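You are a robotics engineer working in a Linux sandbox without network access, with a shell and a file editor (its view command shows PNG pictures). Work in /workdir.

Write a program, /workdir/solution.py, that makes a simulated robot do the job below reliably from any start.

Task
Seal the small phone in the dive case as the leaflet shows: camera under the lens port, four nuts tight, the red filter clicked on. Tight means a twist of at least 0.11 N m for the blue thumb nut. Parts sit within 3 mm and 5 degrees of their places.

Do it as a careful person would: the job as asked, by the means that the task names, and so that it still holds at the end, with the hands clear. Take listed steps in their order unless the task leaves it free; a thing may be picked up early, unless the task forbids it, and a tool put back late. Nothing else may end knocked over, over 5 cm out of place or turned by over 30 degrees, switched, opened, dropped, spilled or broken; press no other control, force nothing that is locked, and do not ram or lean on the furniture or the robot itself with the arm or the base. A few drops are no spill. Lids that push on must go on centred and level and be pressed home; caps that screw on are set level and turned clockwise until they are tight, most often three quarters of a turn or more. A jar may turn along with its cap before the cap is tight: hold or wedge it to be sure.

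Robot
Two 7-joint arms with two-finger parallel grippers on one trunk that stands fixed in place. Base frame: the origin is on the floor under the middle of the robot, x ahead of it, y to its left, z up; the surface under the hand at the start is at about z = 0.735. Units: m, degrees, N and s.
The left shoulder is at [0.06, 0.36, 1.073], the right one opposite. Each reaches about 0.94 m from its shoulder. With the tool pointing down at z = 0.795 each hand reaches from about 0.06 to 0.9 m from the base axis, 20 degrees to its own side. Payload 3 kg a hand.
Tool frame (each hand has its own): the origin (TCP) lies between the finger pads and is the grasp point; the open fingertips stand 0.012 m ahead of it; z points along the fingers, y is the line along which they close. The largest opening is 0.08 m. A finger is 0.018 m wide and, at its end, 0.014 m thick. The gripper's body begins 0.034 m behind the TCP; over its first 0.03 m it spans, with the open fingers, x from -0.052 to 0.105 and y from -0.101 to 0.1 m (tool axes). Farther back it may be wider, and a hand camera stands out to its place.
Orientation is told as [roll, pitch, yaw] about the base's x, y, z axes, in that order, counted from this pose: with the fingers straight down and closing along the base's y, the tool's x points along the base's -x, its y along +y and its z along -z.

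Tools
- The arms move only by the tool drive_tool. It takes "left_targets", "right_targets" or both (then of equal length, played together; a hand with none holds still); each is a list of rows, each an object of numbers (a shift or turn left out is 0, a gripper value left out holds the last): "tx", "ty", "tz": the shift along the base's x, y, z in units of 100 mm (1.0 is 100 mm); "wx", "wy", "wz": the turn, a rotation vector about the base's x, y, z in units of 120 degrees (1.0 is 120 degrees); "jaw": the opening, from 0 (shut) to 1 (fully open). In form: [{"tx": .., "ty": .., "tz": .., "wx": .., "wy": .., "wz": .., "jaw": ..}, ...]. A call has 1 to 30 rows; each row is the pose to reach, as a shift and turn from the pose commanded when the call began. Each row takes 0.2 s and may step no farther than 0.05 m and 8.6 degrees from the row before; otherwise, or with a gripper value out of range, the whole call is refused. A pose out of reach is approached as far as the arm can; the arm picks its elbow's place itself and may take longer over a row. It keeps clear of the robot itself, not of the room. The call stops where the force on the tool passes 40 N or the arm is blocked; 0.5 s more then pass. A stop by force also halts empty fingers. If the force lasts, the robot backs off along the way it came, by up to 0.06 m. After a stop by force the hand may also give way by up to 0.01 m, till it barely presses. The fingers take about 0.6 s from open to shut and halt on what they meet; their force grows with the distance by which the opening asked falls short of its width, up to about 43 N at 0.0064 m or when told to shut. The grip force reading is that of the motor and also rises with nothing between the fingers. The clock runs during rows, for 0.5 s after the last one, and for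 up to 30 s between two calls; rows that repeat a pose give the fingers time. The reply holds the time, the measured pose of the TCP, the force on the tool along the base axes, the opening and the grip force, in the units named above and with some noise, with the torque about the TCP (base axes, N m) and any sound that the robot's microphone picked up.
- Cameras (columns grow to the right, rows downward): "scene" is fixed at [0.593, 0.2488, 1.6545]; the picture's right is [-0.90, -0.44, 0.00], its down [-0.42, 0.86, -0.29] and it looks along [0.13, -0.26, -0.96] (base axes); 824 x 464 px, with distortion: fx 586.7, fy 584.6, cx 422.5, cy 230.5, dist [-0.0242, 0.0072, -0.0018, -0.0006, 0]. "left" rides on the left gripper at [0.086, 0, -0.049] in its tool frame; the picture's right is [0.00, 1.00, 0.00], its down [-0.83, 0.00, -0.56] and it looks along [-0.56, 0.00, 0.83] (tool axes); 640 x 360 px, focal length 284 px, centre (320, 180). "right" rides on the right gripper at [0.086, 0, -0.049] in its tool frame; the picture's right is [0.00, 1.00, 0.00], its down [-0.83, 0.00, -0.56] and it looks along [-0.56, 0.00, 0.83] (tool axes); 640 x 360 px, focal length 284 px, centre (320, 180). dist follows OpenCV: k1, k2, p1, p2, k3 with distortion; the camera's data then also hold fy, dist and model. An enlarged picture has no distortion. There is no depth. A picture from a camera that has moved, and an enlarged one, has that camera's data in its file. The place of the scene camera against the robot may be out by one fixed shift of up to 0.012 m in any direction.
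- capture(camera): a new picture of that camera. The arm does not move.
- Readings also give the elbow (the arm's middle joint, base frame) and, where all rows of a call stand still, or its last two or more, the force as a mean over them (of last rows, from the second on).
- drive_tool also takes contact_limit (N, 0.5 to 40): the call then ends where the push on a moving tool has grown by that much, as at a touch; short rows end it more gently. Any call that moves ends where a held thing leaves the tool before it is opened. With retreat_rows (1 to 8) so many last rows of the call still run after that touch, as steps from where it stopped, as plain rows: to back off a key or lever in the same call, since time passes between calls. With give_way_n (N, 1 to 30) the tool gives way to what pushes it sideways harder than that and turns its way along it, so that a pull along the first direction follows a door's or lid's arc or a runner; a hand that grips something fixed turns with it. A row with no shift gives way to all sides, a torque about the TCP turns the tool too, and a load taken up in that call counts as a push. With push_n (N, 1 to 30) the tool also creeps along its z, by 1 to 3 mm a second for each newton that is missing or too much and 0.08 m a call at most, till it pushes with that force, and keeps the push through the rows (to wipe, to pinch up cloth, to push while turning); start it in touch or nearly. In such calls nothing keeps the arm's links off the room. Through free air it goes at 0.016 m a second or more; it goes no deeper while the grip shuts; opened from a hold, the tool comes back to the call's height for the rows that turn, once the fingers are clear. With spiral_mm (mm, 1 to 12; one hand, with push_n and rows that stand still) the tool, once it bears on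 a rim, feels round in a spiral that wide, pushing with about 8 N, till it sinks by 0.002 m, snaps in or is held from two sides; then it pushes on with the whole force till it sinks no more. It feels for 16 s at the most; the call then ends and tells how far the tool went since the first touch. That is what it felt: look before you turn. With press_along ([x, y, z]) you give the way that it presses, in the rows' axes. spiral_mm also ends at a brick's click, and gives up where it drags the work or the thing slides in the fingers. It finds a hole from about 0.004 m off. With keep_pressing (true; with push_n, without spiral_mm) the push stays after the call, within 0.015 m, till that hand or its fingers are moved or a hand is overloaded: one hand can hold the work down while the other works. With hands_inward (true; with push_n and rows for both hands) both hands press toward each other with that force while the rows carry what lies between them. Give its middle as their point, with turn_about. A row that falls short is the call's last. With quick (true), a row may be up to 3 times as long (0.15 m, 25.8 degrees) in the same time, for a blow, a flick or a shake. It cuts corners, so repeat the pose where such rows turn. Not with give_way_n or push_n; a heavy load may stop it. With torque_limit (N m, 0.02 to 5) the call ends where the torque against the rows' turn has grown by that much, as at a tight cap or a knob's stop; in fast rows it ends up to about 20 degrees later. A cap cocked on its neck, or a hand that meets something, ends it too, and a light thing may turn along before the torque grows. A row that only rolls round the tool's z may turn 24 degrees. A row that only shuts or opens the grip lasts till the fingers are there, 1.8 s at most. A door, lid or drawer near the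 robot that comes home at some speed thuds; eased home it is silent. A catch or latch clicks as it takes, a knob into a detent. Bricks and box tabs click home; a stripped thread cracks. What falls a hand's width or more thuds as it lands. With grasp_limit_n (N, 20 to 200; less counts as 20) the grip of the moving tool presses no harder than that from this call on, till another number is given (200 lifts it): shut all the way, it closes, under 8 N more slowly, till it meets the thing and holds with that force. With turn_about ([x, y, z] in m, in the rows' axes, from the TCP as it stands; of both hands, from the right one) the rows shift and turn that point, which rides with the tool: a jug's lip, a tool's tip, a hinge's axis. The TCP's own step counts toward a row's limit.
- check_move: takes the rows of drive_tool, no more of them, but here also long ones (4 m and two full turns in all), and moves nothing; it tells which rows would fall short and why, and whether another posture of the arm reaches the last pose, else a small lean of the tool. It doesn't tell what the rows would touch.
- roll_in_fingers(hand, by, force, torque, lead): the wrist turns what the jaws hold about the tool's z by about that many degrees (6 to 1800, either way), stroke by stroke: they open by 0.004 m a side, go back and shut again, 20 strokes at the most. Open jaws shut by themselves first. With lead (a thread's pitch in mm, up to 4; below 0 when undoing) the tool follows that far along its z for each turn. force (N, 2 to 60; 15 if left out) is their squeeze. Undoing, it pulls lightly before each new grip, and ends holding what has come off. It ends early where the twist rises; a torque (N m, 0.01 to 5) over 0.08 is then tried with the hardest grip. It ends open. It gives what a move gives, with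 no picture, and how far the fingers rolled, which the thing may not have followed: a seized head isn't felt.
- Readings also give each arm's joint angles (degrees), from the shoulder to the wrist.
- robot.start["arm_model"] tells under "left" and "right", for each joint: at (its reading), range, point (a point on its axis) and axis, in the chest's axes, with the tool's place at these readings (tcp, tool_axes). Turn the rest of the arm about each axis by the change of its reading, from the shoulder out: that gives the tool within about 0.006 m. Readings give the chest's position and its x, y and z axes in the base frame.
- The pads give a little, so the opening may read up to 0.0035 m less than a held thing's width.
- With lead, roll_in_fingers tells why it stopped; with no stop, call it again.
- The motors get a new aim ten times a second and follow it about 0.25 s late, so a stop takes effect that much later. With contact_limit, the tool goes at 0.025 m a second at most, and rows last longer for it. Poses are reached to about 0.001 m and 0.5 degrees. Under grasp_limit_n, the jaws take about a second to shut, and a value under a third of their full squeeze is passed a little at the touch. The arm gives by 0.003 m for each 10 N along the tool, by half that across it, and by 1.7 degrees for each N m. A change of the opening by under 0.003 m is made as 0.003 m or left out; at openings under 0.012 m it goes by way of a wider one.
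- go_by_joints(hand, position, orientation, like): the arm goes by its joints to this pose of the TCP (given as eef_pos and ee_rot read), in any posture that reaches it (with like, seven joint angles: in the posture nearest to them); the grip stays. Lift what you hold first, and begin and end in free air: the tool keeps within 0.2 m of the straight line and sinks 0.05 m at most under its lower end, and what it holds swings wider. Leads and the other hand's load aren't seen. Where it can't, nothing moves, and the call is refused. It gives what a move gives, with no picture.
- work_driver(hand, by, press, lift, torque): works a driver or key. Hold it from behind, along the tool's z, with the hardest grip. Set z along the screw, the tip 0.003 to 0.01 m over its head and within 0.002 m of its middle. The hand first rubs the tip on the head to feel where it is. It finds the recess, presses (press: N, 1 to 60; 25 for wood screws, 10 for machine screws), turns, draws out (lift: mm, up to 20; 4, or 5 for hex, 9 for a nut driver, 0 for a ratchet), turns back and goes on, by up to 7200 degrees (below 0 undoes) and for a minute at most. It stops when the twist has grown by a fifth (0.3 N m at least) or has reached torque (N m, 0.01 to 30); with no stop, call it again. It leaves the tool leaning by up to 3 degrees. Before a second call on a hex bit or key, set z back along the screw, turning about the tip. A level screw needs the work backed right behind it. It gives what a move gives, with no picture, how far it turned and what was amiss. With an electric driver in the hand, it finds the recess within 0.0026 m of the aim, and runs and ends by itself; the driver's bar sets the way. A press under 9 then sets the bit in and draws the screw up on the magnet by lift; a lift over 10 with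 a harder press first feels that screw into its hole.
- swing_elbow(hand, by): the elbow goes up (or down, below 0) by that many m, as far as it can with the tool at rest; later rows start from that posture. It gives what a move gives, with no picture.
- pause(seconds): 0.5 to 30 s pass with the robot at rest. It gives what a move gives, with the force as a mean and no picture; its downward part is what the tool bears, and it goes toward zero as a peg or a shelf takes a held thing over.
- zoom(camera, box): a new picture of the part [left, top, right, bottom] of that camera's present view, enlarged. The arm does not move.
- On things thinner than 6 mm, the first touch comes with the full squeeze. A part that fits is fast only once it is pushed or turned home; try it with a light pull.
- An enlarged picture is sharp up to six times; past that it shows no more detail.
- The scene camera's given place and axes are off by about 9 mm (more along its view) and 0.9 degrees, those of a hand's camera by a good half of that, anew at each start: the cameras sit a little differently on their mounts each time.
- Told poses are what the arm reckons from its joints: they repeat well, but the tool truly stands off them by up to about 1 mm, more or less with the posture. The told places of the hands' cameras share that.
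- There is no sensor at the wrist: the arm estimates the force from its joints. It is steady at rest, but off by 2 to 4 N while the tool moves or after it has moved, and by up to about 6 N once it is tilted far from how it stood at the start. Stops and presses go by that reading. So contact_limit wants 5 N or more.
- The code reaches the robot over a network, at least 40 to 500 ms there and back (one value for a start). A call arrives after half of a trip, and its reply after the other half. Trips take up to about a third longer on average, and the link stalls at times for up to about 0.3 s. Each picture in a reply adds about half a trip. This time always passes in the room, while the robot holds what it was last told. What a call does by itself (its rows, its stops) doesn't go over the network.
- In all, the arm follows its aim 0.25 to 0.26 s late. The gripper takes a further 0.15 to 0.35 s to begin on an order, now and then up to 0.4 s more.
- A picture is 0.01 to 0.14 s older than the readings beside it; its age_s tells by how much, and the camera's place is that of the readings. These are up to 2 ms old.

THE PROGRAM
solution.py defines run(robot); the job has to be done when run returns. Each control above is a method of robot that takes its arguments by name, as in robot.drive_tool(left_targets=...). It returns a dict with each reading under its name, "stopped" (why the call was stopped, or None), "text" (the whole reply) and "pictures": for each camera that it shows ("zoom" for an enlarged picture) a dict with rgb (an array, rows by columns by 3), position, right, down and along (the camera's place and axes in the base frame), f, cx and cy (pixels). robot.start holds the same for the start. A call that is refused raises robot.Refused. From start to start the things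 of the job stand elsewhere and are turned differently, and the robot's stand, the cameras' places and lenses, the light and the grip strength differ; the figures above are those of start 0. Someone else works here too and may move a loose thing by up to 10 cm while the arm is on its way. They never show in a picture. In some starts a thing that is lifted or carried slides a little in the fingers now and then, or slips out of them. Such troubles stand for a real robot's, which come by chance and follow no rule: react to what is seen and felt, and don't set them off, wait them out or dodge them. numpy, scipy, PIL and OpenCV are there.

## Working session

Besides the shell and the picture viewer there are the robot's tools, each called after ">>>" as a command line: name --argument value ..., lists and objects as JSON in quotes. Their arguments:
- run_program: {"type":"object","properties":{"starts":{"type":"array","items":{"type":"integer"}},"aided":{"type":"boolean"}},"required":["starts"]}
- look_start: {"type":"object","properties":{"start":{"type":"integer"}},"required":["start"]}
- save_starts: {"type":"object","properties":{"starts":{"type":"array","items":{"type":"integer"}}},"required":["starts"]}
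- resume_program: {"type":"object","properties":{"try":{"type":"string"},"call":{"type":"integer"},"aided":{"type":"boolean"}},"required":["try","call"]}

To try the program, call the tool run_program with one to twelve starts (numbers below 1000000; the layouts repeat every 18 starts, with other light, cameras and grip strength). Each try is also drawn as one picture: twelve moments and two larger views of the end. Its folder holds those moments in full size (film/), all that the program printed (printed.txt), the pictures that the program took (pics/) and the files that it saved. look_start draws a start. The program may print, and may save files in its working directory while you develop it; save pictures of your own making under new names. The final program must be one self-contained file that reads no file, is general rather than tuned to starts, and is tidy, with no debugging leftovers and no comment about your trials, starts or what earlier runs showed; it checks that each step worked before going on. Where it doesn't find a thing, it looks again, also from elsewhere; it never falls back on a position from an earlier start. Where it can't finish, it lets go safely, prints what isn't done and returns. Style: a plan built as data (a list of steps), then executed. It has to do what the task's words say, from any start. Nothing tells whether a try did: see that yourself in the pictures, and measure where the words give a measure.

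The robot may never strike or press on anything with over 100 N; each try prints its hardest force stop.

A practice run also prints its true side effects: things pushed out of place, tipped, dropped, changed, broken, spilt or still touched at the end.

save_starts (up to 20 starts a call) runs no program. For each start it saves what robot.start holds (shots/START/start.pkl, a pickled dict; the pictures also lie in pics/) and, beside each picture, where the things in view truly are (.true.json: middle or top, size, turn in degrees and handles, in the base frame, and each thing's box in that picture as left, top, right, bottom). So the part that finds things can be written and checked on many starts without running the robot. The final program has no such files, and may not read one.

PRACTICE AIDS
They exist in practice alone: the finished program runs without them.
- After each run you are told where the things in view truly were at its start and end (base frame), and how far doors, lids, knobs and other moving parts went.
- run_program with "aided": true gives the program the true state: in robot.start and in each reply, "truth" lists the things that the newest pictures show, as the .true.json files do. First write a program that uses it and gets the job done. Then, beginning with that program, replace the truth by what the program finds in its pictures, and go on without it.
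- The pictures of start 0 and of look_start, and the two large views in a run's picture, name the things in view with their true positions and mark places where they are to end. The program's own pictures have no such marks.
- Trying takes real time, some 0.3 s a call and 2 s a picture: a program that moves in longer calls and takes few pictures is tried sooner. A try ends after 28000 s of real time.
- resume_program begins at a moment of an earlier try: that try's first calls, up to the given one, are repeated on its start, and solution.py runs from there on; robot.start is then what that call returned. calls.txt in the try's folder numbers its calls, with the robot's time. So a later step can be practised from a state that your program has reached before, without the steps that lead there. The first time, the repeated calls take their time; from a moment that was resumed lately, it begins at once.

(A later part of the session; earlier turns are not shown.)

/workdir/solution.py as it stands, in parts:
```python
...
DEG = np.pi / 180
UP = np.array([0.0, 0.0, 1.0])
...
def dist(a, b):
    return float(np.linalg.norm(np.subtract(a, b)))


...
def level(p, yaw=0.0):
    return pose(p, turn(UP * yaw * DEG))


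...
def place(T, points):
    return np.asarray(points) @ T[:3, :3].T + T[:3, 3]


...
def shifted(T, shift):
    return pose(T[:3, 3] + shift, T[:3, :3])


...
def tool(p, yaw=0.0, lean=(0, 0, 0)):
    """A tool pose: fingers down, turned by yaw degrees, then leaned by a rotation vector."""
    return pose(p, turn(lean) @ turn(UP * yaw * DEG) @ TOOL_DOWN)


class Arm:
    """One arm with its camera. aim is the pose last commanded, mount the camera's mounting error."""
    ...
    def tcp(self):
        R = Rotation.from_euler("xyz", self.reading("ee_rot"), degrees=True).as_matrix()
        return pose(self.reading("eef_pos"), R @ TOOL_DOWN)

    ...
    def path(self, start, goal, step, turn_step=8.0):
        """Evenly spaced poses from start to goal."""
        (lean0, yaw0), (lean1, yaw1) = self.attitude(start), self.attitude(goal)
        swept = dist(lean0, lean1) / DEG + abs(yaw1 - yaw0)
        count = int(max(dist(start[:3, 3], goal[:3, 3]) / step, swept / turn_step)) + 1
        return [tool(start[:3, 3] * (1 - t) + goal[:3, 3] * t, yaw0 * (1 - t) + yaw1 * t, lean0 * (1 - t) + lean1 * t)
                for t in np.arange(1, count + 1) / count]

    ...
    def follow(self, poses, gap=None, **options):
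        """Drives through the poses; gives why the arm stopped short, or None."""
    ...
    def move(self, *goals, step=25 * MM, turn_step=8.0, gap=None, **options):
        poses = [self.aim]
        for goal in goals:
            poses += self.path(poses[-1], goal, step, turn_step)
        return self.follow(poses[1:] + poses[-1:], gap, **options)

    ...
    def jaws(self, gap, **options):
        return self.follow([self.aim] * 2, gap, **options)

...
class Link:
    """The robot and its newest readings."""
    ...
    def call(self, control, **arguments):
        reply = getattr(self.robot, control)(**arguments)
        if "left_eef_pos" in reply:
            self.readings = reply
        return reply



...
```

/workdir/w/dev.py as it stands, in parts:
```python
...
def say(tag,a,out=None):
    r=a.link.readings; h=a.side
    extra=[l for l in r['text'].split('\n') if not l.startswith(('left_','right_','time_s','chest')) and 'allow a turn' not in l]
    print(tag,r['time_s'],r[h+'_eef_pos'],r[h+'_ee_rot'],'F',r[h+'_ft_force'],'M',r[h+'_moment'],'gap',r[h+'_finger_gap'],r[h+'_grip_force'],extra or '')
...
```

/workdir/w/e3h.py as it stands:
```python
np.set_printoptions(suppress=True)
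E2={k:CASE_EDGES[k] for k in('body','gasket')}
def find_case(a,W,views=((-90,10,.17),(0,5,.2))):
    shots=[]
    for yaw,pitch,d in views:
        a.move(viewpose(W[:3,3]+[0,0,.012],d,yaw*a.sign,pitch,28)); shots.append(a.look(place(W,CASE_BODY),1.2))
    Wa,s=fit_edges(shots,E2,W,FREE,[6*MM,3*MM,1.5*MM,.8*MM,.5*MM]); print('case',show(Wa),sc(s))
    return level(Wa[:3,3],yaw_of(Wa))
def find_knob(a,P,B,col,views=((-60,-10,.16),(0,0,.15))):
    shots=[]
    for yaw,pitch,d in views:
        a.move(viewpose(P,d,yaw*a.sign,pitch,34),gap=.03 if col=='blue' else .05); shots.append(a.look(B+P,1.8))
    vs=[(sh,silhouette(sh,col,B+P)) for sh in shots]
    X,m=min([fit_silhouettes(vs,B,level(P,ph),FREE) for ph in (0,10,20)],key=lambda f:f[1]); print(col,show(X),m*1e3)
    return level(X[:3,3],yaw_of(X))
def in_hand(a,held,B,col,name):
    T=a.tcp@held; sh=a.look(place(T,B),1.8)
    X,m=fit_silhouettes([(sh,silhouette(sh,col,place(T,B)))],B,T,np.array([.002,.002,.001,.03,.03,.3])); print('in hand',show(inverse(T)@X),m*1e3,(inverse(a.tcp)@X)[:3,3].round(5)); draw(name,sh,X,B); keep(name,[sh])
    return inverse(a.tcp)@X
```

>>> resume_program --try "011_start7" --call 100 --aided true

```text
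start 7: the program ran to its end; ended at 397 s after 109 calls; force stops 0; side effects: none; picture: runs/013_start7/film.png
truly, at the start (base frame, m): dive housing middle [0.65, -0.011, 0.756], turned -93.0 degrees; small teal phone middle [0.681, 0.141, 0.745], turned 91.0 degrees; clear housing lid middle [0.686, -0.207, 0.75], turned 147.0 degrees; blue thumb nut middle [0.533, 0.072, 0.746], turned 127.0 degrees; blue thumb nut middle [0.512, 0.031, 0.746], turned 70.0 degrees; blue thumb nut middle [0.526, 0.232, 0.746], turned 157.0 degrees; blue thumb nut middle [0.784, 0.01, 0.744], turned -109.0 degrees; red lens filter middle [0.524, 0.163, 0.747], turned 35.0 degrees; dive case board middle [0.642, -0.01, 0.738], turned -93.0 degrees; dive case leaflet middle [0.941, -0.022, 0.868], turned -82.0 degrees
truly, at the end (base frame, m): dive housing middle [0.39, 0.005, 0.75], turned -89.0 degrees; small teal phone middle [0.397, 0.005, 0.743], turned -89.0 degrees; clear housing lid middle [0.398, 0.005, 0.76], turned -89.0 degrees; blue thumb nut middle [0.47, 0.044, 0.761], turned 113.0 degrees; blue thumb nut middle [0.512, 0.031, 0.746], turned 70.0 degrees; blue thumb nut middle [0.526, 0.232, 0.746], turned 157.0 degrees; blue thumb nut middle [0.784, 0.01, 0.744], turned -110.0 degrees; red lens filter middle [0.524, 0.163, 0.747], turned 35.0 degrees; dive case board middle [0.642, -0.01, 0.738], turned -93.0 degrees
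se -89.0 [0.391, 0.004, 0.75] []
open yaw -91.9 Mz [0.03, 0.04] F [-0.2, 0.6, 0.9] nut 127.0 case -89.0 [0.391, 0.004, 0.75] []
open yaw -93.7 Mz [0.02, 0.02] F [0.9, 0.8, 1.3] nut 127.0 case -89.0 [0.391, 0.004, 0.75] []
open yaw -89.9 Mz [-0.02, -0.02] F [-2.1, -0.3, 1.2] nut 127.0 case -89.0 [0.391, 0.004, 0.75] []
shut yaw -89.9 Mz [-0.03, -0.02] F [-2.1, 1.3, 1.9] nut 127.0 case -89.0 [0.39, 0.004, 0.75] []
2  yaw -91.8 Mz [-0.1, -0.1] F [0.3, -2.6, 1.7] nut 125.0 case -89.0 [0.39, 0.004, 0.75] []
4  yaw -93.8 Mz [-0.07, -0.07] F [0.2, -0.6, 0.7] nut 123.0 case -89.0 [0.39, 0.004, 0.75] []
6  yaw -95.7 Mz [-0.1, -0.1] F [0.1, -1.4, 0.3] nut 121.0 case -89.0 [0.39, 0.004, 0.75] []
8  yaw -97.7 Mz [0.0, 0.0] F [0.9, -1.5, 0.2] nut 119.0 case -89.0 [0.39, 0.004, 0.75] []
10  yaw -99.6 Mz [0.09, 0.09] F [-0.1, 0.0, 1.9] nut 117.0 case -89.0 [0.39, 0.004, 0.75] []
12  yaw -101.7 Mz [0.0, -0.04] F [-1.9, -0.8, 0.4] nut 115.0 case -89.0 [0.39, 0.004, 0.75] []
14  yaw -103.8 Mz [0.06, 0.06] F [0.7, -2.3, 0.9] nut 114.0 case -89.0 [0.39, 0.004, 0.75] []
16  yaw -105.8 Mz [0.04, 0.0] F [1.1, -0.6, 0.9] nut 114.0 case -89.0 [0.39, 0.004, 0.75] []
18  yaw -107.9 Mz [0.06, 0.02] F [2.4, -2.8, 0.4] nut 113.0 case -89.0 [0.39, 0.004, 0.75] []
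20  yaw -110.0 Mz [0.2, 0.16] F [-0.8, 0.1, 2.4] nut 113.0 case -89.0 [0.39, 0.004, 0.75] []
22  yaw -111.9 Mz [0.05, 0.05] F [-1.0, 0.2, 0.3] nut 113.0 case -89.0 [0.39, 0.004, 0.75] []
24  yaw -113.9 Mz [0.06, 0.08] F [-0.2, -1.9, 2.1] nut 113.0 case -89.0 [0.39, 0.005, 0.75] []
26  yaw -115.9 Mz [-0.01, 0.01] F [0.3, -1.7, 1.9] nut 113.0 case -89.0 [0.39, 0.005, 0.75] []
28  yaw -117.6 Mz [-0.03, -0.03] F [-3.0, -2.7, 0.2] nut 113.0 case -89.0 [0.39, 0.004, 0.75] []
30  yaw -119.8 Mz [-0.07, -0.07] F [-0.9, -1.4, 0.0] nut 113.0 case -89.0 [0.39, 0.005, 0.75] []
32  yaw -121.8 Mz [-0.01, -0.03] F [-1.8, -0.4, 1.1] nut 113.0 case -89.0 [0.39, 0.005, 0.75] []
34  yaw -123.9 Mz [-0.12, -0.13] F [-1.8, 0.4, -0.5] nut 113.0 case -89.0 [0.39, 0.005, 0.75] []
36  yaw -125.7 Mz [-0.15, -0.13] F [-0.6, 1.1, 2.6] nut 113.0 case -89.0 [0.39, 0.005, 0.75] []
38  yaw -127.9 Mz [-0.15, -0.16] F [-0.7, 0.4, 2.5] nut 113.0 case -89.0 [0.39, 0.005, 0.75] []
40  yaw -129.9 Mz [-0.19, -0.18] F [-0.3, 1.2, 1.5] nut 113.0 case -89.0 [0.39, 0.005, 0.75] []
42  yaw -131.8 Mz [-0.08, -0.07] F [-0.5, -0.1, 1.7] nut 113.0 case -89.0 [0.39, 0.005, 0.75] []
open yaw -131.8 Mz [-0.05, -0.06] F [-0.8, 0.5, 1.8] nut 113.0 case -89.0 [0.39, 0.005, 0.75] []
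```

```bash
cd /workdir; cat runs/013_start7/printed.txt | cut -c1-250
```

```text
open yaw -89.9 Mz [-0.15, -0.16] F [-0.3, -0.1, 1.7] nut 127.0 case -89.0 [0.391, 0.004, 0.75] []
open yaw -91.9 Mz [0.03, 0.04] F [-0.2, 0.6, 0.9] nut 127.0 case -89.0 [0.391, 0.004, 0.75] []
open yaw -93.7 Mz [0.02, 0.02] F [0.9, 0.8, 1.3] nut 127.0 case -89.0 [0.391, 0.004, 0.75] []
open yaw -89.9 Mz [-0.02, -0.02] F [-2.1, -0.3, 1.2] nut 127.0 case -89.0 [0.391, 0.004, 0.75] []
shut yaw -89.9 Mz [-0.03, -0.02] F [-2.1, 1.3, 1.9] nut 127.0 case -89.0 [0.39, 0.004, 0.75] []
2  yaw -91.8 Mz [-0.1, -0.1] F [0.3, -2.6, 1.7] nut 125.0 case -89.0 [0.39, 0.004, 0.75] []
4  yaw -93.8 Mz [-0.07, -0.07] F [0.2, -0.6, 0.7] nut 123.0 case -89.0 [0.39, 0.004, 0.75] []
6  yaw -95.7 Mz [-0.1, -0.1] F [0.1, -1.4, 0.3] nut 121.0 case -89.0 [0.39, 0.004, 0.75] []
8  yaw -97.7 Mz [0.0, 0.0] F [0.9, -1.5, 0.2] nut 119.0 case -89.0 [0.39, 0.004, 0.75] []
10  yaw -99.6 Mz [0.09, 0.09] F [-0.1, 0.0, 1.9] nut 117.0 case -89.0 [0.39, 0.004, 0.75] []
12  yaw -101.7 Mz [0.0, -0.04] F [-1.9, -0.8, 0.4] nut 115.0 case -89.0 [0.39, 0.004, 0.75] []
14  yaw -103.8 Mz [0.06, 0.06] F [0.7, -2.3, 0.9] nut 114.0 case -89.0 [0.39, 0.004, 0.75] []
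16  yaw -105.8 Mz [0.04, 0.0] F [1.1, -0.6, 0.9] nut 114.0 case -89.0 [0.39, 0.004, 0.75] []
18  yaw -107.9 Mz [0.06, 0.02] F [2.4, -2.8, 0.4] nut 113.0 case -89.0 [0.39, 0.004, 0.75] []
20  yaw -110.0 Mz [0.2, 0.16] F [-0.8, 0.1, 2.4] nut 113.0 case -89.0 [0.39, 0.004, 0.75] []
22  yaw -111.9 Mz [0.05, 0.05] F [-1.0, 0.2, 0.3] nut 113.0 case -89.0 [0.39, 0.004, 0.75] []
24  yaw -113.9 Mz [0.06, 0.08] F [-0.2, -1.9, 2.1] nut 113.0 case -89.0 [0.39, 0.005, 0.75] []
26  yaw -115.9 Mz [-0.01, 0.01] F [0.3, -1.7, 1.9] nut 113.0 case -89.0 [0.39, 0.005, 0.75] []
28  yaw -117.6 Mz [-0.03, -0.03] F [-3.0, -2.7, 0.2] nut 113.0 case -89.0 [0.39, 0.004, 0.75] []
30  yaw -119.8 Mz [-0.07, -0.07] F [-0.9, -1.4, 0.0] nut 113.0 case -89.0 [0.39, 0.005, 0.75] []
32  yaw -121.8 Mz [-0.01, -0.03] F [-1.8, -0.4, 1.1] nut 113.0 case -89.0 [0.39, 0.005, 0.75] []
34  yaw -123.9 Mz [-0.12, -0.13] F [-1.8, 0.4, -0.5] nut 113.0 case -89.0 [0.39, 0.005, 0.75] []
36  yaw -125.7 Mz [-0.15, -0.13] F [-0.6, 1.1, 2.6] nut 113.0 case -89.0 [0.39, 0.005, 0.75] []
38  yaw -127.9 Mz [-0.15, -0.16] F [-0.7, 0.4, 2.5] nut 113.0 case -89.0 [0.39, 0.005, 0.75] []
40  yaw -129.9 Mz [-0.19, -0.18] F [-0.3, 1.2, 1.5] nut 113.0 case -89.0 [0.39, 0.005, 0.75] []
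42  yaw -131.8 Mz [-0.08, -0.07] F [-0.5, -0.1, 1.7] nut 113.0 case -89.0 [0.39, 0.005, 0.75] []
open yaw -131.8 Mz [-0.05, -0.06] F [-0.8, 0.5, 1.8] nut 113.0 case -89.0 [0.39, 0.005, 0.75] []
```

```bash
cd /workdir; grep -h -i "grip\|gap 0.02" runs/00[3-8]*/printed.txt | cut -c1-200 | head; cat > w/e4.py <<'E'
def run(robot):
    robot.start["arm_model"]=robot.start.get("arm_model",{s:{"point":[[0.06,0.36*k,0]]} for s,k in (("left",1),("right",-1))})
    link=Link(robot); link.call('pause',seconds=0.5); L,R=Arm(link,'left'),Arm(link,'right')
    S=np.array([.471,.044,.761])
    def st(tag):
        ex=[l for l in link.readings['text'].split('\n') if not l.startswith(('left_','right_','time_s','chest')) and 'allow a turn' not in l]
        ts={t['name']:t for t in sorted(link.call('capture',camera='left')['truth'],key=lambda t:-dist(t['centre'],S))}
        r=link.readings
        print(tag,r['time_s'],r['left_eef_pos'],'yaw',r['left_ee_rot'][2],'grip',r['left_grip_force'],r['left_finger_gap'],'nut',ts['blue thumb nut']['yaw'],'case',ts['dive housing']['yaw'],ts['dive housing']['centre'],ex)
    p=L.tcp[:3,3].copy()
    for t in (.03,.05,.07,.09,.11,.14,.14,.17,.17,.2,.2,.25,.25,.3,.3,.4,.6):
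        L.aim=L.tcp; L.move(tool(p,-90))
        link.call('roll_in_fingers',hand='left',by=60,force=15 if t<.1 else 60,torque=t,lead=0.8); st(t)
E
cat src/[a-d]_*.py w/dev.py w/e3h.py w/e4.py > solution.py
```

```text
left_grip_force: 0.1
left_grip_force: 0.0
left_grip_force: 0.0
left_grip_force: 0.1
left_grip_force: 0.1
left_grip_force: 0.0
shut 13.3 [0.6758, 0.003, 0.7639] [0.1, 0.0, -93.0] F [2.0, -3.7, 2.2] M [-0.07, 0.08, 0.31] gap 0.0204 43.5  
up 16.1 [0.6763, 0.0037, 0.7901] [-0.4, 0.0, -93.0] F [-0.9, -2.0, -1.6] M [-0.06, -0.09, -0.19] gap 0.0204 42.8  
rest 17.4 [0.6762, 0.0036, 0.7901] [-0.4, 0.0, -93.0] F [-0.8, -2.1, -1.6] M [-0.06, -0.08, -0.21] gap 0.0204 43.1  
carry 22.3 [0.4266, 0.0032, 0.7907] [0.0, 0.1, -92.9] F [-0.1, -2.3, -1.6] M [-0.18, -0.09, 0.05] gap 0.0204 43.0  
```

>>> resume_program --try "011_start7" --call 100 --aided true

```text
start 7: the program ran to its end; ended at 498 s after 52 calls; force stops 0; side effects: none; picture: runs/014_start7/film.png
truly, at the start (base frame, m): dive housing middle [0.65, -0.011, 0.756], turned -93.0 degrees; small teal phone middle [0.681, 0.141, 0.745], turned 91.0 degrees; clear housing lid middle [0.686, -0.207, 0.75], turned 147.0 degrees; blue thumb nut middle [0.533, 0.072, 0.746], turned 127.0 degrees; blue thumb nut middle [0.512, 0.031, 0.746], turned 70.0 degrees; blue thumb nut middle [0.526, 0.232, 0.746], turned 157.0 degrees; blue thumb nut middle [0.784, 0.01, 0.744], turned -109.0 degrees; red lens filter middle [0.524, 0.163, 0.747], turned 35.0 degrees; dive case board middle [0.642, -0.01, 0.738], turned -93.0 degrees; dive case leaflet middle [0.941, -0.022, 0.868], turned -82.0 degrees
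truly, at the end (base frame, m): dive housing middle [0.381, 0.042, 0.75], turned -126.0 degrees; small teal phone middle [0.387, 0.038, 0.743], turned -126.0 degrees; clear housing lid middle [0.388, 0.038, 0.76], turned -126.0 degrees; blue thumb nut middle [0.469, 0.026, 0.761], turned 68.0 degrees; blue thumb nut middle [0.512, 0.031, 0.746], turned 70.0 degrees; blue thumb nut middle [0.526, 0.232, 0.746], turned 157.0 degrees; blue thumb nut middle [0.784, 0.01, 0.744], turned -110.0 degrees; red lens filter middle [0.524, 0.163, 0.747], turned 35.0 degrees; dive case board middle [0.642, -0.01, 0.738], turned -93.0 degrees
: the twist at the wrist rose to the torque asked for']
0.11 370.7 [0.4706, 0.0446, 0.7707] yaw -91.3 grip 0.1 0.0262 nut 111.0 case -90.0 [0.39, 0.006, 0.75] ['fingers rolled: 2.0', 'strokes: 2', 'stopped: the twist at the wrist rose to the torque asked for']
0.14 384.3 [0.4706, 0.0447, 0.7706] yaw -93.6 grip 0.1 0.0262 nut 109.0 case -91.0 [0.389, 0.006, 0.75] ['fingers rolled: 2.0', 'strokes: 2', 'stopped: the twist at the wrist rose to the torque asked for']
0.14 397.9 [0.4704, 0.0442, 0.771] yaw -95.0 grip 0.2 0.0262 nut 107.0 case -92.0 [0.388, 0.007, 0.75] ['fingers rolled: 2.0', 'strokes: 2', 'stopped: the twist at the wrist rose to the torque asked for']
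0.17 411.7 [0.4703, 0.0443, 0.7708] yaw -99.2 grip 0.2 0.0262 nut 103.0 case -94.0 [0.387, 0.008, 0.75] ['fingers rolled: 2.0', 'strokes: 2', 'stopped: the twist at the wrist rose to the torque asked for']
0.17 425.8 [0.4697, 0.0445, 0.7707] yaw -103.1 grip 0.1 0.0273 nut 99.0 case -100.0 [0.383, 0.017, 0.75] ['fingers rolled: 11.0', 'strokes: 2', 'stopped: the twist at the wrist rose to the torque asked for']
0.2 440.3 [0.471, 0.045, 0.7709] yaw -114.2 grip 0.1 0.0281 nut 88.0 case -111.0 [0.38, 0.033, 0.75] ['fingers rolled: 22.0', 'strokes: 2', 'stopped: the twist at the wrist rose to the torque asked for']
0.2 458.0 [0.4692, 0.0442, 0.7725] yaw -119.3 grip 0.0 0.0281 nut 80.0 case -117.0 [0.378, 0.042, 0.75] ['fingers rolled: 60.0', 'strokes: 2']
0.25 467.3 [0.4708, 0.0422, 0.7709] yaw -149.9 grip 0.1 0.0279 nut 73.0 case -122.0 [0.375, 0.047, 0.75] ['fingers rolled: 60.0', 'strokes: 1']
0.25 484.3 [0.4694, 0.0446, 0.7681] yaw -99.8 grip 20.2 0.0 nut 68.0 case -126.0 [0.381, 0.042, 0.75] ['fingers rolled: 1.0', 'strokes: 1', 'stopped: the grip shut on nothing']
0.3 487.7 [0.4701, 0.045, 0.7709] yaw -89.9 grip 20.4 0.0 nut 70.0 case -126.0 [0.381, 0.042, 0.75] ['fingers rolled: 0.0', 'strokes: 0', 'stopped: the jaws are shut, and hold nothing']
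0.3 490.9 [0.4703, 0.0441, 0.7709] yaw -89.9 grip 20.9 0.0 nut 70.0 case -126.0 [0.381, 0.042, 0.75] ['fingers rolled: 0.0', 'strokes: 0', 'stopped: the jaws are shut, and hold nothing']
0.4 494.2 [0.4699, 0.0443, 0.7709] yaw -90.3 grip 20.5 0.0 nut 70.0 case -126.0 [0.381, 0.042, 0.75] ['fingers rolled: 0.0', 'strokes: 0', 'stopped: the jaws are shut, and hold nothing']
0.6 497.4 [0.4706, 0.0448, 0.771] yaw -90.0 grip 20.5 0.0 nut 70.0 case -126.0 [0.381, 0.042, 0.75] ['fingers rolled: 0.0', 'strokes: 0', 'stopped: the jaws are shut, and hold nothing']
```

```bash
cd /workdir; cat runs/014_start7/printed.txt | cut -c1-350
```

```text
0.03 318.7 [0.4701, 0.0444, 0.7711] yaw -89.0 grip 0.0 0.0277 nut 120.0 case -89.0 [0.39, 0.005, 0.75] ['fingers rolled: 0.0', 'strokes: 2', 'stopped: the twist at the wrist rose to the torque asked for']
0.05 331.5 [0.4701, 0.0448, 0.7711] yaw -89.5 grip 0.0 0.0273 nut 114.0 case -89.0 [0.39, 0.005, 0.75] ['fingers rolled: 0.0', 'strokes: 2', 'stopped: the twist at the wrist rose to the torque asked for']
0.07 344.3 [0.4702, 0.0449, 0.7709] yaw -90.9 grip 0.1 0.0262 nut 111.0 case -90.0 [0.39, 0.005, 0.75] ['fingers rolled: 0.0', 'strokes: 2', 'stopped: the twist at the wrist rose to the torque asked for']
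0.09 357.2 [0.4704, 0.0455, 0.7707] yaw -90.6 grip 0.0 0.0262 nut 111.0 case -90.0 [0.39, 0.005, 0.75] ['fingers rolled: 2.0', 'strokes: 2', 'stopped: the twist at the wrist rose to the torque asked for']
0.11 370.7 [0.4706, 0.0446, 0.7707] yaw -91.3 grip 0.1 0.0262 nut 111.0 case -90.0 [0.39, 0.006, 0.75] ['fingers rolled: 2.0', 'strokes: 2', 'stopped: the twist at the wrist rose to the torque asked for']
0.14 384.3 [0.4706, 0.0447, 0.7706] yaw -93.6 grip 0.1 0.0262 nut 109.0 case -91.0 [0.389, 0.006, 0.75] ['fingers rolled: 2.0', 'strokes: 2', 'stopped: the twist at the wrist rose to the torque asked for']
0.14 397.9 [0.4704, 0.0442, 0.771] yaw -95.0 grip 0.2 0.0262 nut 107.0 case -92.0 [0.388, 0.007, 0.75] ['fingers rolled: 2.0', 'strokes: 2', 'stopped: the twist at the wrist rose to the torque asked for']
0.17 411.7 [0.4703, 0.0443, 0.7708] yaw -99.2 grip 0.2 0.0262 nut 103.0 case -94.0 [0.387, 0.008, 0.75] ['fingers rolled: 2.0', 'strokes: 2', 'stopped: the twist at the wrist rose to the torque asked for']
0.17 425.8 [0.4697, 0.0445, 0.7707] yaw -103.1 grip 0.1 0.0273 nut 99.0 case -100.0 [0.383, 0.017, 0.75] ['fingers rolled: 11.0', 'strokes: 2', 'stopped: the twist at the wrist rose to the torque asked for']
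0.2 440.3 [0.471, 0.045, 0.7709] yaw -114.2 grip 0.1 0.0281 nut 88.0 case -111.0 [0.38, 0.033, 0.75] ['fingers rolled: 22.0', 'strokes: 2', 'stopped: the twist at the wrist rose to the torque asked for']
0.2 458.0 [0.4692, 0.0442, 0.7725] yaw -119.3 grip 0.0 0.0281 nut 80.0 case -117.0 [0.378, 0.042, 0.75] ['fingers rolled: 60.0', 'strokes: 2']
0.25 467.3 [0.4708, 0.0422, 0.7709] yaw -149.9 grip 0.1 0.0279 nut 73.0 case -122.0 [0.375, 0.047, 0.75] ['fingers rolled: 60.0', 'strokes: 1']
0.25 484.3 [0.4694, 0.0446, 0.7681] yaw -99.8 grip 20.2 0.0 nut 68.0 case -126.0 [0.381, 0.042, 0.75] ['fingers rolled: 1.0', 'strokes: 1', 'stopped: the grip shut on nothing']
0.3 487.7 [0.4701, 0.045, 0.7709] yaw -89.9 grip 20.4 0.0 nut 70.0 case -126.0 [0.381, 0.042, 0.75] ['fingers rolled: 0.0', 'strokes: 0', 'stopped: the jaws are shut, and hold nothing']
0.3 490.9 [0.4703, 0.0441, 0.7709] yaw -89.9 grip 20.9 0.0 nut 70.0 case -126.0 [0.381, 0.042, 0.75] ['fingers rolled: 0.0', 'strokes: 0', 'stopped: the jaws are shut, and hold nothing']
0.4 494.2 [0.4699, 0.0443, 0.7709] yaw -90.3 grip 20.5 0.0 nut 70.0 case -126.0 [0.381, 0.042, 0.75] ['fingers rolled: 0.0', 'strokes: 0', 'stopped: the jaws are shut, and hold nothing']
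0.6 497.4 [0.4706, 0.0448, 0.771] yaw -90.0 grip 20.5 0.0 nut 70.0 case -126.0 [0.381, 0.042, 0.75] ['fingers rolled: 0.0', 'strokes: 0', 'stopped: the jaws are shut, and hold nothing']
```

```bash
cd /workdir; cat > w/e4.py <<'E'
def run(robot):
    robot.start["arm_model"]=robot.start.get("arm_model",{s:{"point":[[0.06,0.36*k,0]]} for s,k in (("left",1),("right",-1))})
    link=Link(robot); link.call('pause',seconds=0.5); L,R=Arm(link,'left'),Arm(link,'right')
    L.mount=np.array([0.00254, 0.00075, 0.00532, -0.00581, -0.0002, -0.00289])
    S=np.array([.4705,.044,.761]); ph=[0]
    def st(tag):
        ex=[l for l in link.readings['text'].split('\n') if not l.startswith(('left_','right_','time_s','chest')) and 'allow a turn' not in l]
        ts={t['name']:t for t in sorted(link.call('capture',camera='left')['truth'],key=lambda t:-dist(t['centre'],S))}
        r=link.readings
        print(tag,r['time_s'],r['left_eef_pos'],'yaw',r['left_ee_rot'][2],'F',r['left_ft_force'],r['left_finger_gap'],'nut',ts['blue thumb nut']['yaw'],'case',ts.get('dive housing',{}).get('yaw'),ts.get('dive housing',{}).get('centre'),ex)
    p=L.tcp[:3,3].copy()
    L.move(tool(p,-160))
    W=level([.398,.005,.7346],.5)
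    G=W@tool([-.070,0,.021+.012+.003],0,[0,-15*DEG,0])
    print(R.move(shifted(G,UP*.1),shifted(G,UP*.01),gap=0)); say('hold',R)
    print(R.move(shifted(G,-UP*.006),contact_limit=6)); say('hold',R)
    R.follow([R.aim]*4,push_n=15,keep_pressing=True,press_along=[0,0,-1]); say('press',R)
    link.call('capture',camera='scene')
    for t in (.05,.08,.11,.14,.17,.17,.2,.2,.25,.25,.3,.3,.4,.6):
        L.aim=L.tcp; print(L.move(tool(p,-160)) or '',end='')
        link.call('roll_in_fingers',hand='left',by=40,force=15 if t<.1 else 60,torque=t,lead=0.8); st(t)
    say('press',R)
E
cat src/[a-d]_*.py w/dev.py w/e3h.py w/e4.py > solution.py
```

```text
(no output)
```

>>> resume_program --try "011_start7" --call 100 --aided true

```text
start 7: the program ran to its end; ended at 485 s after 48 calls; force stops 0; side effects: none; picture: runs/015_start7/film.png
truly, at the start (base frame, m): dive housing middle [0.65, -0.011, 0.756], turned -93.0 degrees; small teal phone middle [0.681, 0.141, 0.745], turned 91.0 degrees; clear housing lid middle [0.686, -0.207, 0.75], turned 147.0 degrees; blue thumb nut middle [0.533, 0.072, 0.746], turned 127.0 degrees; blue thumb nut middle [0.512, 0.031, 0.746], turned 70.0 degrees; blue thumb nut middle [0.526, 0.232, 0.746], turned 157.0 degrees; blue thumb nut middle [0.784, 0.01, 0.744], turned -109.0 degrees; red lens filter middle [0.524, 0.163, 0.747], turned 35.0 degrees; dive case board middle [0.642, -0.01, 0.738], turned -93.0 degrees; dive case leaflet middle [0.941, -0.022, 0.868], turned -82.0 degrees
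truly, at the end (base frame, m): dive housing middle [0.389, 0.084, 0.75], turned -141.0 degrees; small teal phone middle [0.394, 0.078, 0.743], turned -141.0 degrees; clear housing lid middle [0.395, 0.078, 0.76], turned -142.0 degrees; blue thumb nut middle [0.469, 0.045, 0.761], turned 51.0 degrees; blue thumb nut middle [0.512, 0.031, 0.746], turned 70.0 degrees; blue thumb nut middle [0.526, 0.232, 0.746], turned 157.0 degrees; blue thumb nut middle [0.784, 0.01, 0.744], turned -110.0 degrees; red lens filter middle [0.524, 0.163, 0.747], turned 35.0 degrees; dive case board middle [0.642, -0.01, 0.738], turned -93.0 degrees
0 case -89.0 [0.391, 0.005, 0.75] ['fingers rolled: 2.0', 'strokes: 2', 'stopped: the twist at the wrist rose to the torque asked for']
0.11 359.3 [0.4702, 0.0444, 0.7712] yaw -171.4 F [0.0, -0.9, 2.3] 0.0271 nut 121.0 case -89.0 [0.391, 0.005, 0.75] ['fingers rolled: 12.0', 'strokes: 2', 'stopped: the twist at the wrist rose to the torque asked for']
0.14 373.5 [0.4704, 0.0444, 0.7712] yaw -176.3 F [-0.3, -1.4, -0.1] 0.0273 nut 116.0 case -89.0 [0.391, 0.005, 0.75] ['fingers rolled: 12.0', 'strokes: 2', 'stopped: the twist at the wrist rose to the torque asked for']
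0.17 388.4 [0.4691, 0.0449, 0.7712] yaw 177.9 F [0.4, -1.0, 0.2] 0.0281 nut 110.0 case -89.0 [0.391, 0.005, 0.75] ['fingers rolled: 11.0', 'strokes: 2', 'stopped: the twist at the wrist rose to the torque asked for']
0.17 403.7 [0.4699, 0.0445, 0.7712] yaw 173.8 F [-1.5, 0.0, 0.4] 0.0281 nut 106.0 case -90.0 [0.391, 0.006, 0.75] ['fingers rolled: 22.0', 'strokes: 2', 'stopped: the twist at the wrist rose to the torque asked for']
0.2 419.3 [0.4703, 0.0435, 0.7708] yaw 168.2 F [-0.2, -0.1, -0.7] 0.0281 nut 101.0 case -93.0 [0.389, 0.009, 0.75] ['fingers rolled: 22.0', 'strokes: 2', 'stopped: the twist at the wrist rose to the torque asked for']
0.2 435.4 [0.4697, 0.0449, 0.7707] yaw 162.1 F [-0.3, -1.3, 1.4] 0.0273 nut 94.0 case -100.0 [0.385, 0.02, 0.75] ['fingers rolled: 22.0', 'strokes: 2', 'stopped: the twist at the wrist rose to the torque asked for']
0.25 443.8 [0.4705, 0.0444, 0.7714] yaw 160.0 F [-2.0, -0.6, 1.7] 0.0273 nut 93.0 case -100.0 [0.385, 0.02, 0.75] ['fingers rolled: 40.0', 'strokes: 1']
0.25 452.4 [0.4698, 0.044, 0.7706] yaw 159.7 F [0.5, -0.7, 1.1] 0.0273 nut 92.0 case -101.0 [0.385, 0.021, 0.75] ['fingers rolled: 40.0', 'strokes: 1']
0.3 460.9 [0.4704, 0.0443, 0.771] yaw 160.4 F [0.7, 0.5, 1.7] 0.0273 nut 91.0 case -101.0 [0.384, 0.023, 0.75] ['fingers rolled: 40.0', 'strokes: 1']
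0.3 469.3 [0.47, 0.044, 0.7713] yaw 159.7 F [-0.1, -1.8, 0.1] 0.0262 nut 89.0 case -103.0 [0.383, 0.024, 0.75] ['fingers rolled: 40.0', 'strokes: 1']
0.4 477.2 [0.4701, 0.0441, 0.7707] yaw 160.1 F [-0.1, 0.1, 1.5] 0.0271 nut 74.0 case -118.0 [0.381, 0.048, 0.75] ['fingers rolled: 40.0', 'strokes: 1']
0.6 485.1 [0.4697, 0.0447, 0.7712] yaw 160.2 F [-0.7, -0.2, 1.4] 0.0273 nut 51.0 case -141.0 [0.389, 0.084, 0.75] ['fingers rolled: 40.0', 'strokes: 1']
press 485.1 [0.3399, -0.0566, 0.8657] [0.0, -12.3, 0.6] F [0.3, -0.9, 0.5] M [0.2, -0.2, -0.15] gap 0.0 20.2 ['fingers rolled: 40.0', 'strokes: 1']
```

```bash
cd /workdir; cat runs/015_start7/printed.txt | cut -c1-400
```

```text
out of reach
hold 308.9 [0.3403, -0.0571, 0.9009] [-0.1, -12.4, 0.6] F [-1.8, 1.0, -0.6] M [0.19, -0.43, 0.06] gap 0.0 19.9 ['right hand out of reach, approached as far as the arm can: row 15 (row 15: the arm would meet the other arm; short by 0.021 m and 1.0 degrees)']
out of reach
hold 309.7 [0.3402, -0.0568, 0.9001] [0.0, -12.3, 0.6] F [-0.3, -0.7, -1.0] M [0.3, -0.27, 0.1] gap 0.0 20.6 ['right hand out of reach, approached as far as the arm can: row 1 (row 1: the arm would meet the other arm; short by 0.02 m and 0.0 degrees)']
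press 311.1 [0.3402, -0.0567, 0.8802] [-0.1, -12.3, 0.6] F [-0.1, 0.9, 0.5] M [0.04, -0.19, 0.0] gap 0.0 20.3 
0.05 332.1 [0.47, 0.0442, 0.7712] yaw -167.2 F [-0.3, -0.9, 0.6] 0.0273 nut 125.0 case -89.0 [0.391, 0.005, 0.75] ['fingers rolled: 3.0', 'strokes: 3', 'stopped: the twist at the wrist rose to the torque asked for']
0.08 345.2 [0.4701, 0.0444, 0.7711] yaw -168.9 F [-0.3, -1.0, 1.1] 0.0273 nut 123.0 case -89.0 [0.391, 0.005, 0.75] ['fingers rolled: 2.0', 'strokes: 2', 'stopped: the twist at the wrist rose to the torque asked for']
0.11 359.3 [0.4702, 0.0444, 0.7712] yaw -171.4 F [0.0, -0.9, 2.3] 0.0271 nut 121.0 case -89.0 [0.391, 0.005, 0.75] ['fingers rolled: 12.0', 'strokes: 2', 'stopped: the twist at the wrist rose to the torque asked for']
0.14 373.5 [0.4704, 0.0444, 0.7712] yaw -176.3 F [-0.3, -1.4, -0.1] 0.0273 nut 116.0 case -89.0 [0.391, 0.005, 0.75] ['fingers rolled: 12.0', 'strokes: 2', 'stopped: the twist at the wrist rose to the torque asked for']
0.17 388.4 [0.4691, 0.0449, 0.7712] yaw 177.9 F [0.4, -1.0, 0.2] 0.0281 nut 110.0 case -89.0 [0.391, 0.005, 0.75] ['fingers rolled: 11.0', 'strokes: 2', 'stopped: the twist at the wrist rose to the torque asked for']
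0.17 403.7 [0.4699, 0.0445, 0.7712] yaw 173.8 F [-1.5, 0.0, 0.4] 0.0281 nut 106.0 case -90.0 [0.391, 0.006, 0.75] ['fingers rolled: 22.0', 'strokes: 2', 'stopped: the twist at the wrist rose to the torque asked for']
0.2 419.3 [0.4703, 0.0435, 0.7708] yaw 168.2 F [-0.2, -0.1, -0.7] 0.0281 nut 101.0 case -93.0 [0.389, 0.009, 0.75] ['fingers rolled: 22.0', 'strokes: 2', 'stopped: the twist at the wrist rose to the torque asked for']
0.2 435.4 [0.4697, 0.0449, 0.7707] yaw 162.1 F [-0.3, -1.3, 1.4] 0.0273 nut 94.0 case -100.0 [0.385, 0.02, 0.75] ['fingers rolled: 22.0', 'strokes: 2', 'stopped: the twist at the wrist rose to the torque asked for']
0.25 443.8 [0.4705, 0.0444, 0.7714] yaw 160.0 F [-2.0, -0.6, 1.7] 0.0273 nut 93.0 case -100.0 [0.385, 0.02, 0.75] ['fingers rolled: 40.0', 'strokes: 1']
0.25 452.4 [0.4698, 0.044, 0.7706] yaw 159.7 F [0.5, -0.7, 1.1] 0.0273 nut 92.0 case -101.0 [0.385, 0.021, 0.75] ['fingers rolled: 40.0', 'strokes: 1']
0.3 460.9 [0.4704, 0.0443, 0.771] yaw 160.4 F [0.7, 0.5, 1.7] 0.0273 nut 91.0 case -101.0 [0.384, 0.023, 0.75] ['fingers rolled: 40.0', 'strokes: 1']
0.3 469.3 [0.47, 0.044, 0.7713] yaw 159.7 F [-0.1, -1.8, 0.1] 0.0262 nut 89.0 case -103.0 [0.383, 0.024, 0.75] ['fingers rolled: 40.0', 'strokes: 1']
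0.4 477.2 [0.4701, 0.0441, 0.7707] yaw 160.1 F [-0.1, 0.1, 1.5] 0.0271 nut 74.0 case -118.0 [0.381, 0.048, 0.75] ['fingers rolled: 40.0', 'strokes: 1']
0.6 485.1 [0.4697, 0.0447, 0.7712] yaw 160.2 F [-0.7, -0.2, 1.4] 0.0273 nut 51.0 case -141.0 [0.389, 0.084, 0.75] ['fingers rolled: 40.0', 'strokes: 1']
press 485.1 [0.3399, -0.0566, 0.8657] [0.0, -12.3, 0.6] F [0.3, -0.9, 0.5] M [0.2, -0.2, -0.15] gap 0.0 20.2 ['fingers rolled: 40.0', 'strokes: 1']
```

```bash
cd /workdir; cat > w/e4.py <<'E'
def hold_pose(W,sx,sy,heading,lean):
    d=np.array([np.cos(heading*DEG),np.sin(heading*DEG),0])
    T=tool([0,0,0],heading,np.cross(UP,d)*lean*DEG)
    return shifted(T,place(W,[sx,sy,.021])-place(T,[-.009,0,.012]))
def run(robot):
    robot.start["arm_model"]=robot.start.get("arm_model",{s:{"point":[[0.06,0.36*k,0]]} for s,k in (("left",1),("right",-1))})
    link=Link(robot); link.call('pause',seconds=0.5); L,R=Arm(link,'left'),Arm(link,'right')
    p=L.tcp[:3,3].copy()
    W=level([.398,.005,.7346],.5)
    R.jaws(0)
    for stud in ((1,1),(-1,1)):
      q=place(W,[.073*stud[0],.038*stud[1],.0365])
      L.move(shifted(L.aim,UP*.04),tool(q+UP*.04,-90))
      if stud[0]==1: L.move(tool(q,-90))
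      else: L.move(tool(q+UP*.01,-90))
      for ly in (-70,-110,-150,-30):
        L.move(tool(L.aim[:3,3],ly))
        for head in (-90,-90-30*stud[0],-90-55*stud[0]):
          res=[]
          for lean in (20,30,40,50):
            G=hold_pose(W,-.055*stud[0],-.042,head,lean)
            d=np.array([np.cos(head*DEG),np.sin(head*DEG),0])
            A=shifted(G,d*.12+UP*.06)
            rows=R.path(R.aim,A,.2,60)+R.path(A,shifted(G,UP*.02),.05)+[G]
            t=link.call('check_move',**R.rows(rows))['text']
            res.append('ok' if 'every row' in t else t.split('(')[1].split(')')[0][:70])
          print(stud,ly,head,res)
E
cat src/[a-d]_*.py w/dev.py w/e3h.py w/e4.py > solution.py
```

```text
(no output)
```

>>> resume_program --try "011_start7" --call 100 --aided true

```text
start 7: the program crashed; ended at 312 s after 6 calls; force stops 0; side effects: none; picture: runs/016_start7/film.png
truly, at the start (base frame, m): dive housing middle [0.65, -0.011, 0.756], turned -93.0 degrees; small teal phone middle [0.681, 0.141, 0.745], turned 91.0 degrees; clear housing lid middle [0.686, -0.207, 0.75], turned 147.0 degrees; blue thumb nut middle [0.533, 0.072, 0.746], turned 127.0 degrees; blue thumb nut middle [0.512, 0.031, 0.746], turned 70.0 degrees; blue thumb nut middle [0.526, 0.232, 0.746], turned 157.0 degrees; blue thumb nut middle [0.784, 0.01, 0.744], turned -109.0 degrees; red lens filter middle [0.524, 0.163, 0.747], turned 35.0 degrees; dive case board middle [0.642, -0.01, 0.738], turned -93.0 degrees; dive case leaflet middle [0.941, -0.022, 0.868], turned -82.0 degrees
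truly, at the end (base frame, m): dive housing middle [0.391, 0.004, 0.75], turned -89.0 degrees; small teal phone middle [0.398, 0.005, 0.743], turned -89.0 degrees; clear housing lid middle [0.399, 0.005, 0.76], turned -89.0 degrees; blue thumb nut middle [0.471, 0.044, 0.761], turned 127.0 degrees; blue thumb nut middle [0.512, 0.031, 0.746], turned 70.0 degrees; blue thumb nut middle [0.526, 0.232, 0.746], turned 157.0 degrees; blue thumb nut middle [0.784, 0.01, 0.744], turned -110.0 degrees; red lens filter middle [0.524, 0.163, 0.747], turned 35.0 degrees; dive case board middle [0.642, -0.01, 0.738], turned -93.0 degrees
Traceback (most recent call last):
  File "solution.py", line 540, in run
    t=link.call('check_move',**R.rows(rows))['text']
      ~~~~~~~~~^^^^^^^^^^^^^^^^^^^^^^^^^^^^^
  File "solution.py", line 462, in call
    reply = getattr(self.robot, control)(**arguments)
Refused: the rows must be a list of 1 to 30 entries
```

```bash
cd /workdir; cat runs/016_start7/printed.txt | cut -c1-400
```

```text
Traceback (most recent call last):
  File "solution.py", line 540, in run
    t=link.call('check_move',**R.rows(rows))['text']
      ~~~~~~~~~^^^^^^^^^^^^^^^^^^^^^^^^^^^^^
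  File "solution.py", line 462, in call
    reply = getattr(self.robot, control)(**arguments)
Refused: the rows must be a list of 1 to 30 entries
```

```bash
cd /workdir; cat > w/e4.py <<'E'
def hold_pose(W,sx,sy,heading,lean,flip):
    d=np.array([np.cos(heading*DEG),np.sin(heading*DEG),0])
    T=tool([0,0,0],heading+flip,np.cross(UP,d)*lean*DEG)
    return shifted(T,place(W,[sx,sy,.021])-place(T,[.009 if flip else -.009,0,.012]))
def run(robot):
    robot.start["arm_model"]=robot.start.get("arm_model",{s:{"point":[[0.06,0.36*k,0]]} for s,k in (("left",1),("right",-1))})
    link=Link(robot); link.call('pause',seconds=0.5); L,R=Arm(link,'left'),Arm(link,'right')
    p=L.tcp[:3,3].copy()
    W=level([.398,.005,.7346],.5)
    R.jaws(0)
    for stud in ((1,1),(-1,1)):
      q=place(W,[.073*stud[0],.038*stud[1],.0365])
      L.move(shifted(L.aim,UP*.04),tool(q+UP*.04,-90))
      if stud[0]==1: L.move(tool(q,-90))
      else: L.move(tool(q+UP*.01,-90))
      for ly in (-70,-110,-150,-30):
        L.move(tool(L.aim[:3,3],ly))
        for off,flip,leans in ((0,180,(15,30)),(35,180,(15,30)),(60,180,(15,30)),(65,0,(30,45,60)),(90,0,(30,45,60))):
          res=[]; head=-90-off*stud[0]
          for lean in leans:
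            G=hold_pose(W,-.060*stud[0],-.042,head,lean,flip)
            d=np.array([np.cos(head*DEG),np.sin(head*DEG),0])
            A=shifted(G,np.array([0,-.2,.06]))
            rows=R.path(R.aim,A,.2,60)+R.path(A,shifted(G,UP*.02),.05,60)+[G]
            t=link.call('check_move',**R.rows(rows))['text']
            res.append('ok' if 'every row' in t else f'/{len(rows)} '+t.split('short:')[1][:90])
          print(stud,ly,head,flip,res)
E
cat src/[a-d]_*.py w/dev.py w/e3h.py w/e4.py > solution.py
```

```text
(no output)
```

>>> resume_program --try "011_start7" --call 100 --aided true

```text
start 7: the program ran to its end; ended at 341 s after 110 calls; force stops 0; side effects: none; picture: runs/017_start7/film.png
truly, at the start (base frame, m): dive housing middle [0.65, -0.011, 0.756], turned -93.0 degrees; small teal phone middle [0.681, 0.141, 0.745], turned 91.0 degrees; clear housing lid middle [0.686, -0.207, 0.75], turned 147.0 degrees; blue thumb nut middle [0.533, 0.072, 0.746], turned 127.0 degrees; blue thumb nut middle [0.512, 0.031, 0.746], turned 70.0 degrees; blue thumb nut middle [0.526, 0.232, 0.746], turned 157.0 degrees; blue thumb nut middle [0.784, 0.01, 0.744], turned -109.0 degrees; red lens filter middle [0.524, 0.163, 0.747], turned 35.0 degrees; dive case board middle [0.642, -0.01, 0.738], turned -93.0 degrees; dive case leaflet middle [0.941, -0.022, 0.868], turned -82.0 degrees
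truly, at the end (base frame, m): dive housing middle [0.391, 0.004, 0.75], turned -89.0 degrees; small teal phone middle [0.398, 0.005, 0.743], turned -89.0 degrees; clear housing lid middle [0.399, 0.005, 0.76], turned -89.0 degrees; blue thumb nut middle [0.471, 0.044, 0.761], turned 127.0 degrees; blue thumb nut middle [0.512, 0.031, 0.746], turned 70.0 degrees; blue thumb nut middle [0.526, 0.232, 0.746], turned 157.0 degrees; blue thumb nut middle [0.784, 0.01, 0.744], turned -110.0 degrees; red lens filter middle [0.524, 0.163, 0.747], turned 35.0 degrees; dive case board middle [0.642, -0.01, 0.738], turned -93.0 degrees
 5, 6, 7, 8, 9, 10 (row 2: joint 4 at its end (1 is at the shoulder); short b']
(1, 1) -150 -90 180 ['ok', 'ok']
(1, 1) -150 -125 180 ['ok', 'ok']
(1, 1) -150 -150 180 ['ok', '/8  row 2 (row 2: joint 4 at its end (1 is at the shoulder); short by 0.105 m and 17.0 degree']
(1, 1) -150 -155 0 ['/10  row 3, 4 (row 3: joint 4 at its end (1 is at the shoulder); short by 0.045 m and 36.0 deg', '/11  row 3, 4, 5, 6, 7, 8, 9, 10, 11 (row 3: joint 4 at its end (1 is at the shoulder); short ', '/11  row 2, 3, 4, 5, 6, 7, 8, 9, 10, 11 (row 2: joint 4 at its end (1 is at the shoulder); sho']
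(1, 1) -150 -180 0 ['/10  row 3, 4 (row 3: joint 4 at its end (1 is at the shoulder); short by 0.04 m and 28.0 degr', '/10  row 2, 3, 4, 5 (row 2: joint 4 at its end (1 is at the shoulder); short by 0.015 m and 11', '/10  row 2, 3, 4, 5, 6, 7, 8, 9, 10 (row 2: joint 4 at its end (1 is at the shoulder); short b']
(1, 1) -30 -90 180 ['ok', 'ok']
(1, 1) -30 -125 180 ['ok', '/8  row 7 (row 7: the arm would meet the other arm; short by 0.014 m and 0.0 degrees; another']
(1, 1) -30 -150 180 ['ok', '/8  row 2 (row 2: joint 4 at its end (1 is at the shoulder); short by 0.105 m and 17.0 degree']
(1, 1) -30 -155 0 ['/10  row 3, 4, 9, 10 (row 3: joint 4 at its end (1 is at the shoulder); short by 0.045 m and 3', '/11  row 3, 4, 5, 6, 7, 8, 9, 10, 11 (row 3: joint 4 at its end (1 is at the shoulder); short ', '/11  row 2, 3, 4, 5, 6, 7, 8, 9, 10, 11 (row 2: joint 4 at its end (1 is at the shoulder); sho']
(1, 1) -30 -180 0 ['/10  row 3, 4 (row 3: joint 4 at its end (1 is at the shoulder); short by 0.04 m and 28.0 degr', '/10  row 2, 3, 4, 5 (row 2: joint 4 at its end (1 is at the shoulder); short by 0.015 m and 11', '/10  row 2, 3, 4, 5, 6, 7, 8, 9, 10 (row 2: joint 4 at its end (1 is at the shoulder); short b']
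(-1, 1) -70 -90 180 ['ok', 'ok']
(-1, 1) -70 -55 180 ['ok', 'ok']
(-1, 1) -70 -30 180 ['ok', 'ok']
(-1, 1) -70 -25 0 ['ok', 'ok', 'ok']
(-1, 1) -70 0 0 ['ok', 'ok', 'ok']
(-1, 1) -110 -90 180 ['ok', 'ok']
(-1, 1) -110 -55 180 ['ok', 'ok']
(-1, 1) -110 -30 180 ['ok', 'ok']
(-1, 1) -110 -25 0 ['ok', 'ok', 'ok']
(-1, 1) -110 0 0 ['ok', 'ok', 'ok']
(-1, 1) -150 -90 180 ['ok', 'ok']
(-1, 1) -150 -55 180 ['ok', 'ok']
(-1, 1) -150 -30 180 ['ok', 'ok']
(-1, 1) -150 -25 0 ['ok', 'ok', 'ok']
(-1, 1) -150 0 0 ['ok', 'ok', 'ok']
(-1, 1) -30 -90 180 ['ok', 'ok']
(-1, 1) -30 -55 180 ['ok', 'ok']
(-1, 1) -30 -30 180 ['ok', 'ok']
(-1, 1) -30 -25 0 ['ok', 'ok', 'ok']
(-1, 1) -30 0 0 ['ok', 'ok', 'ok']
```

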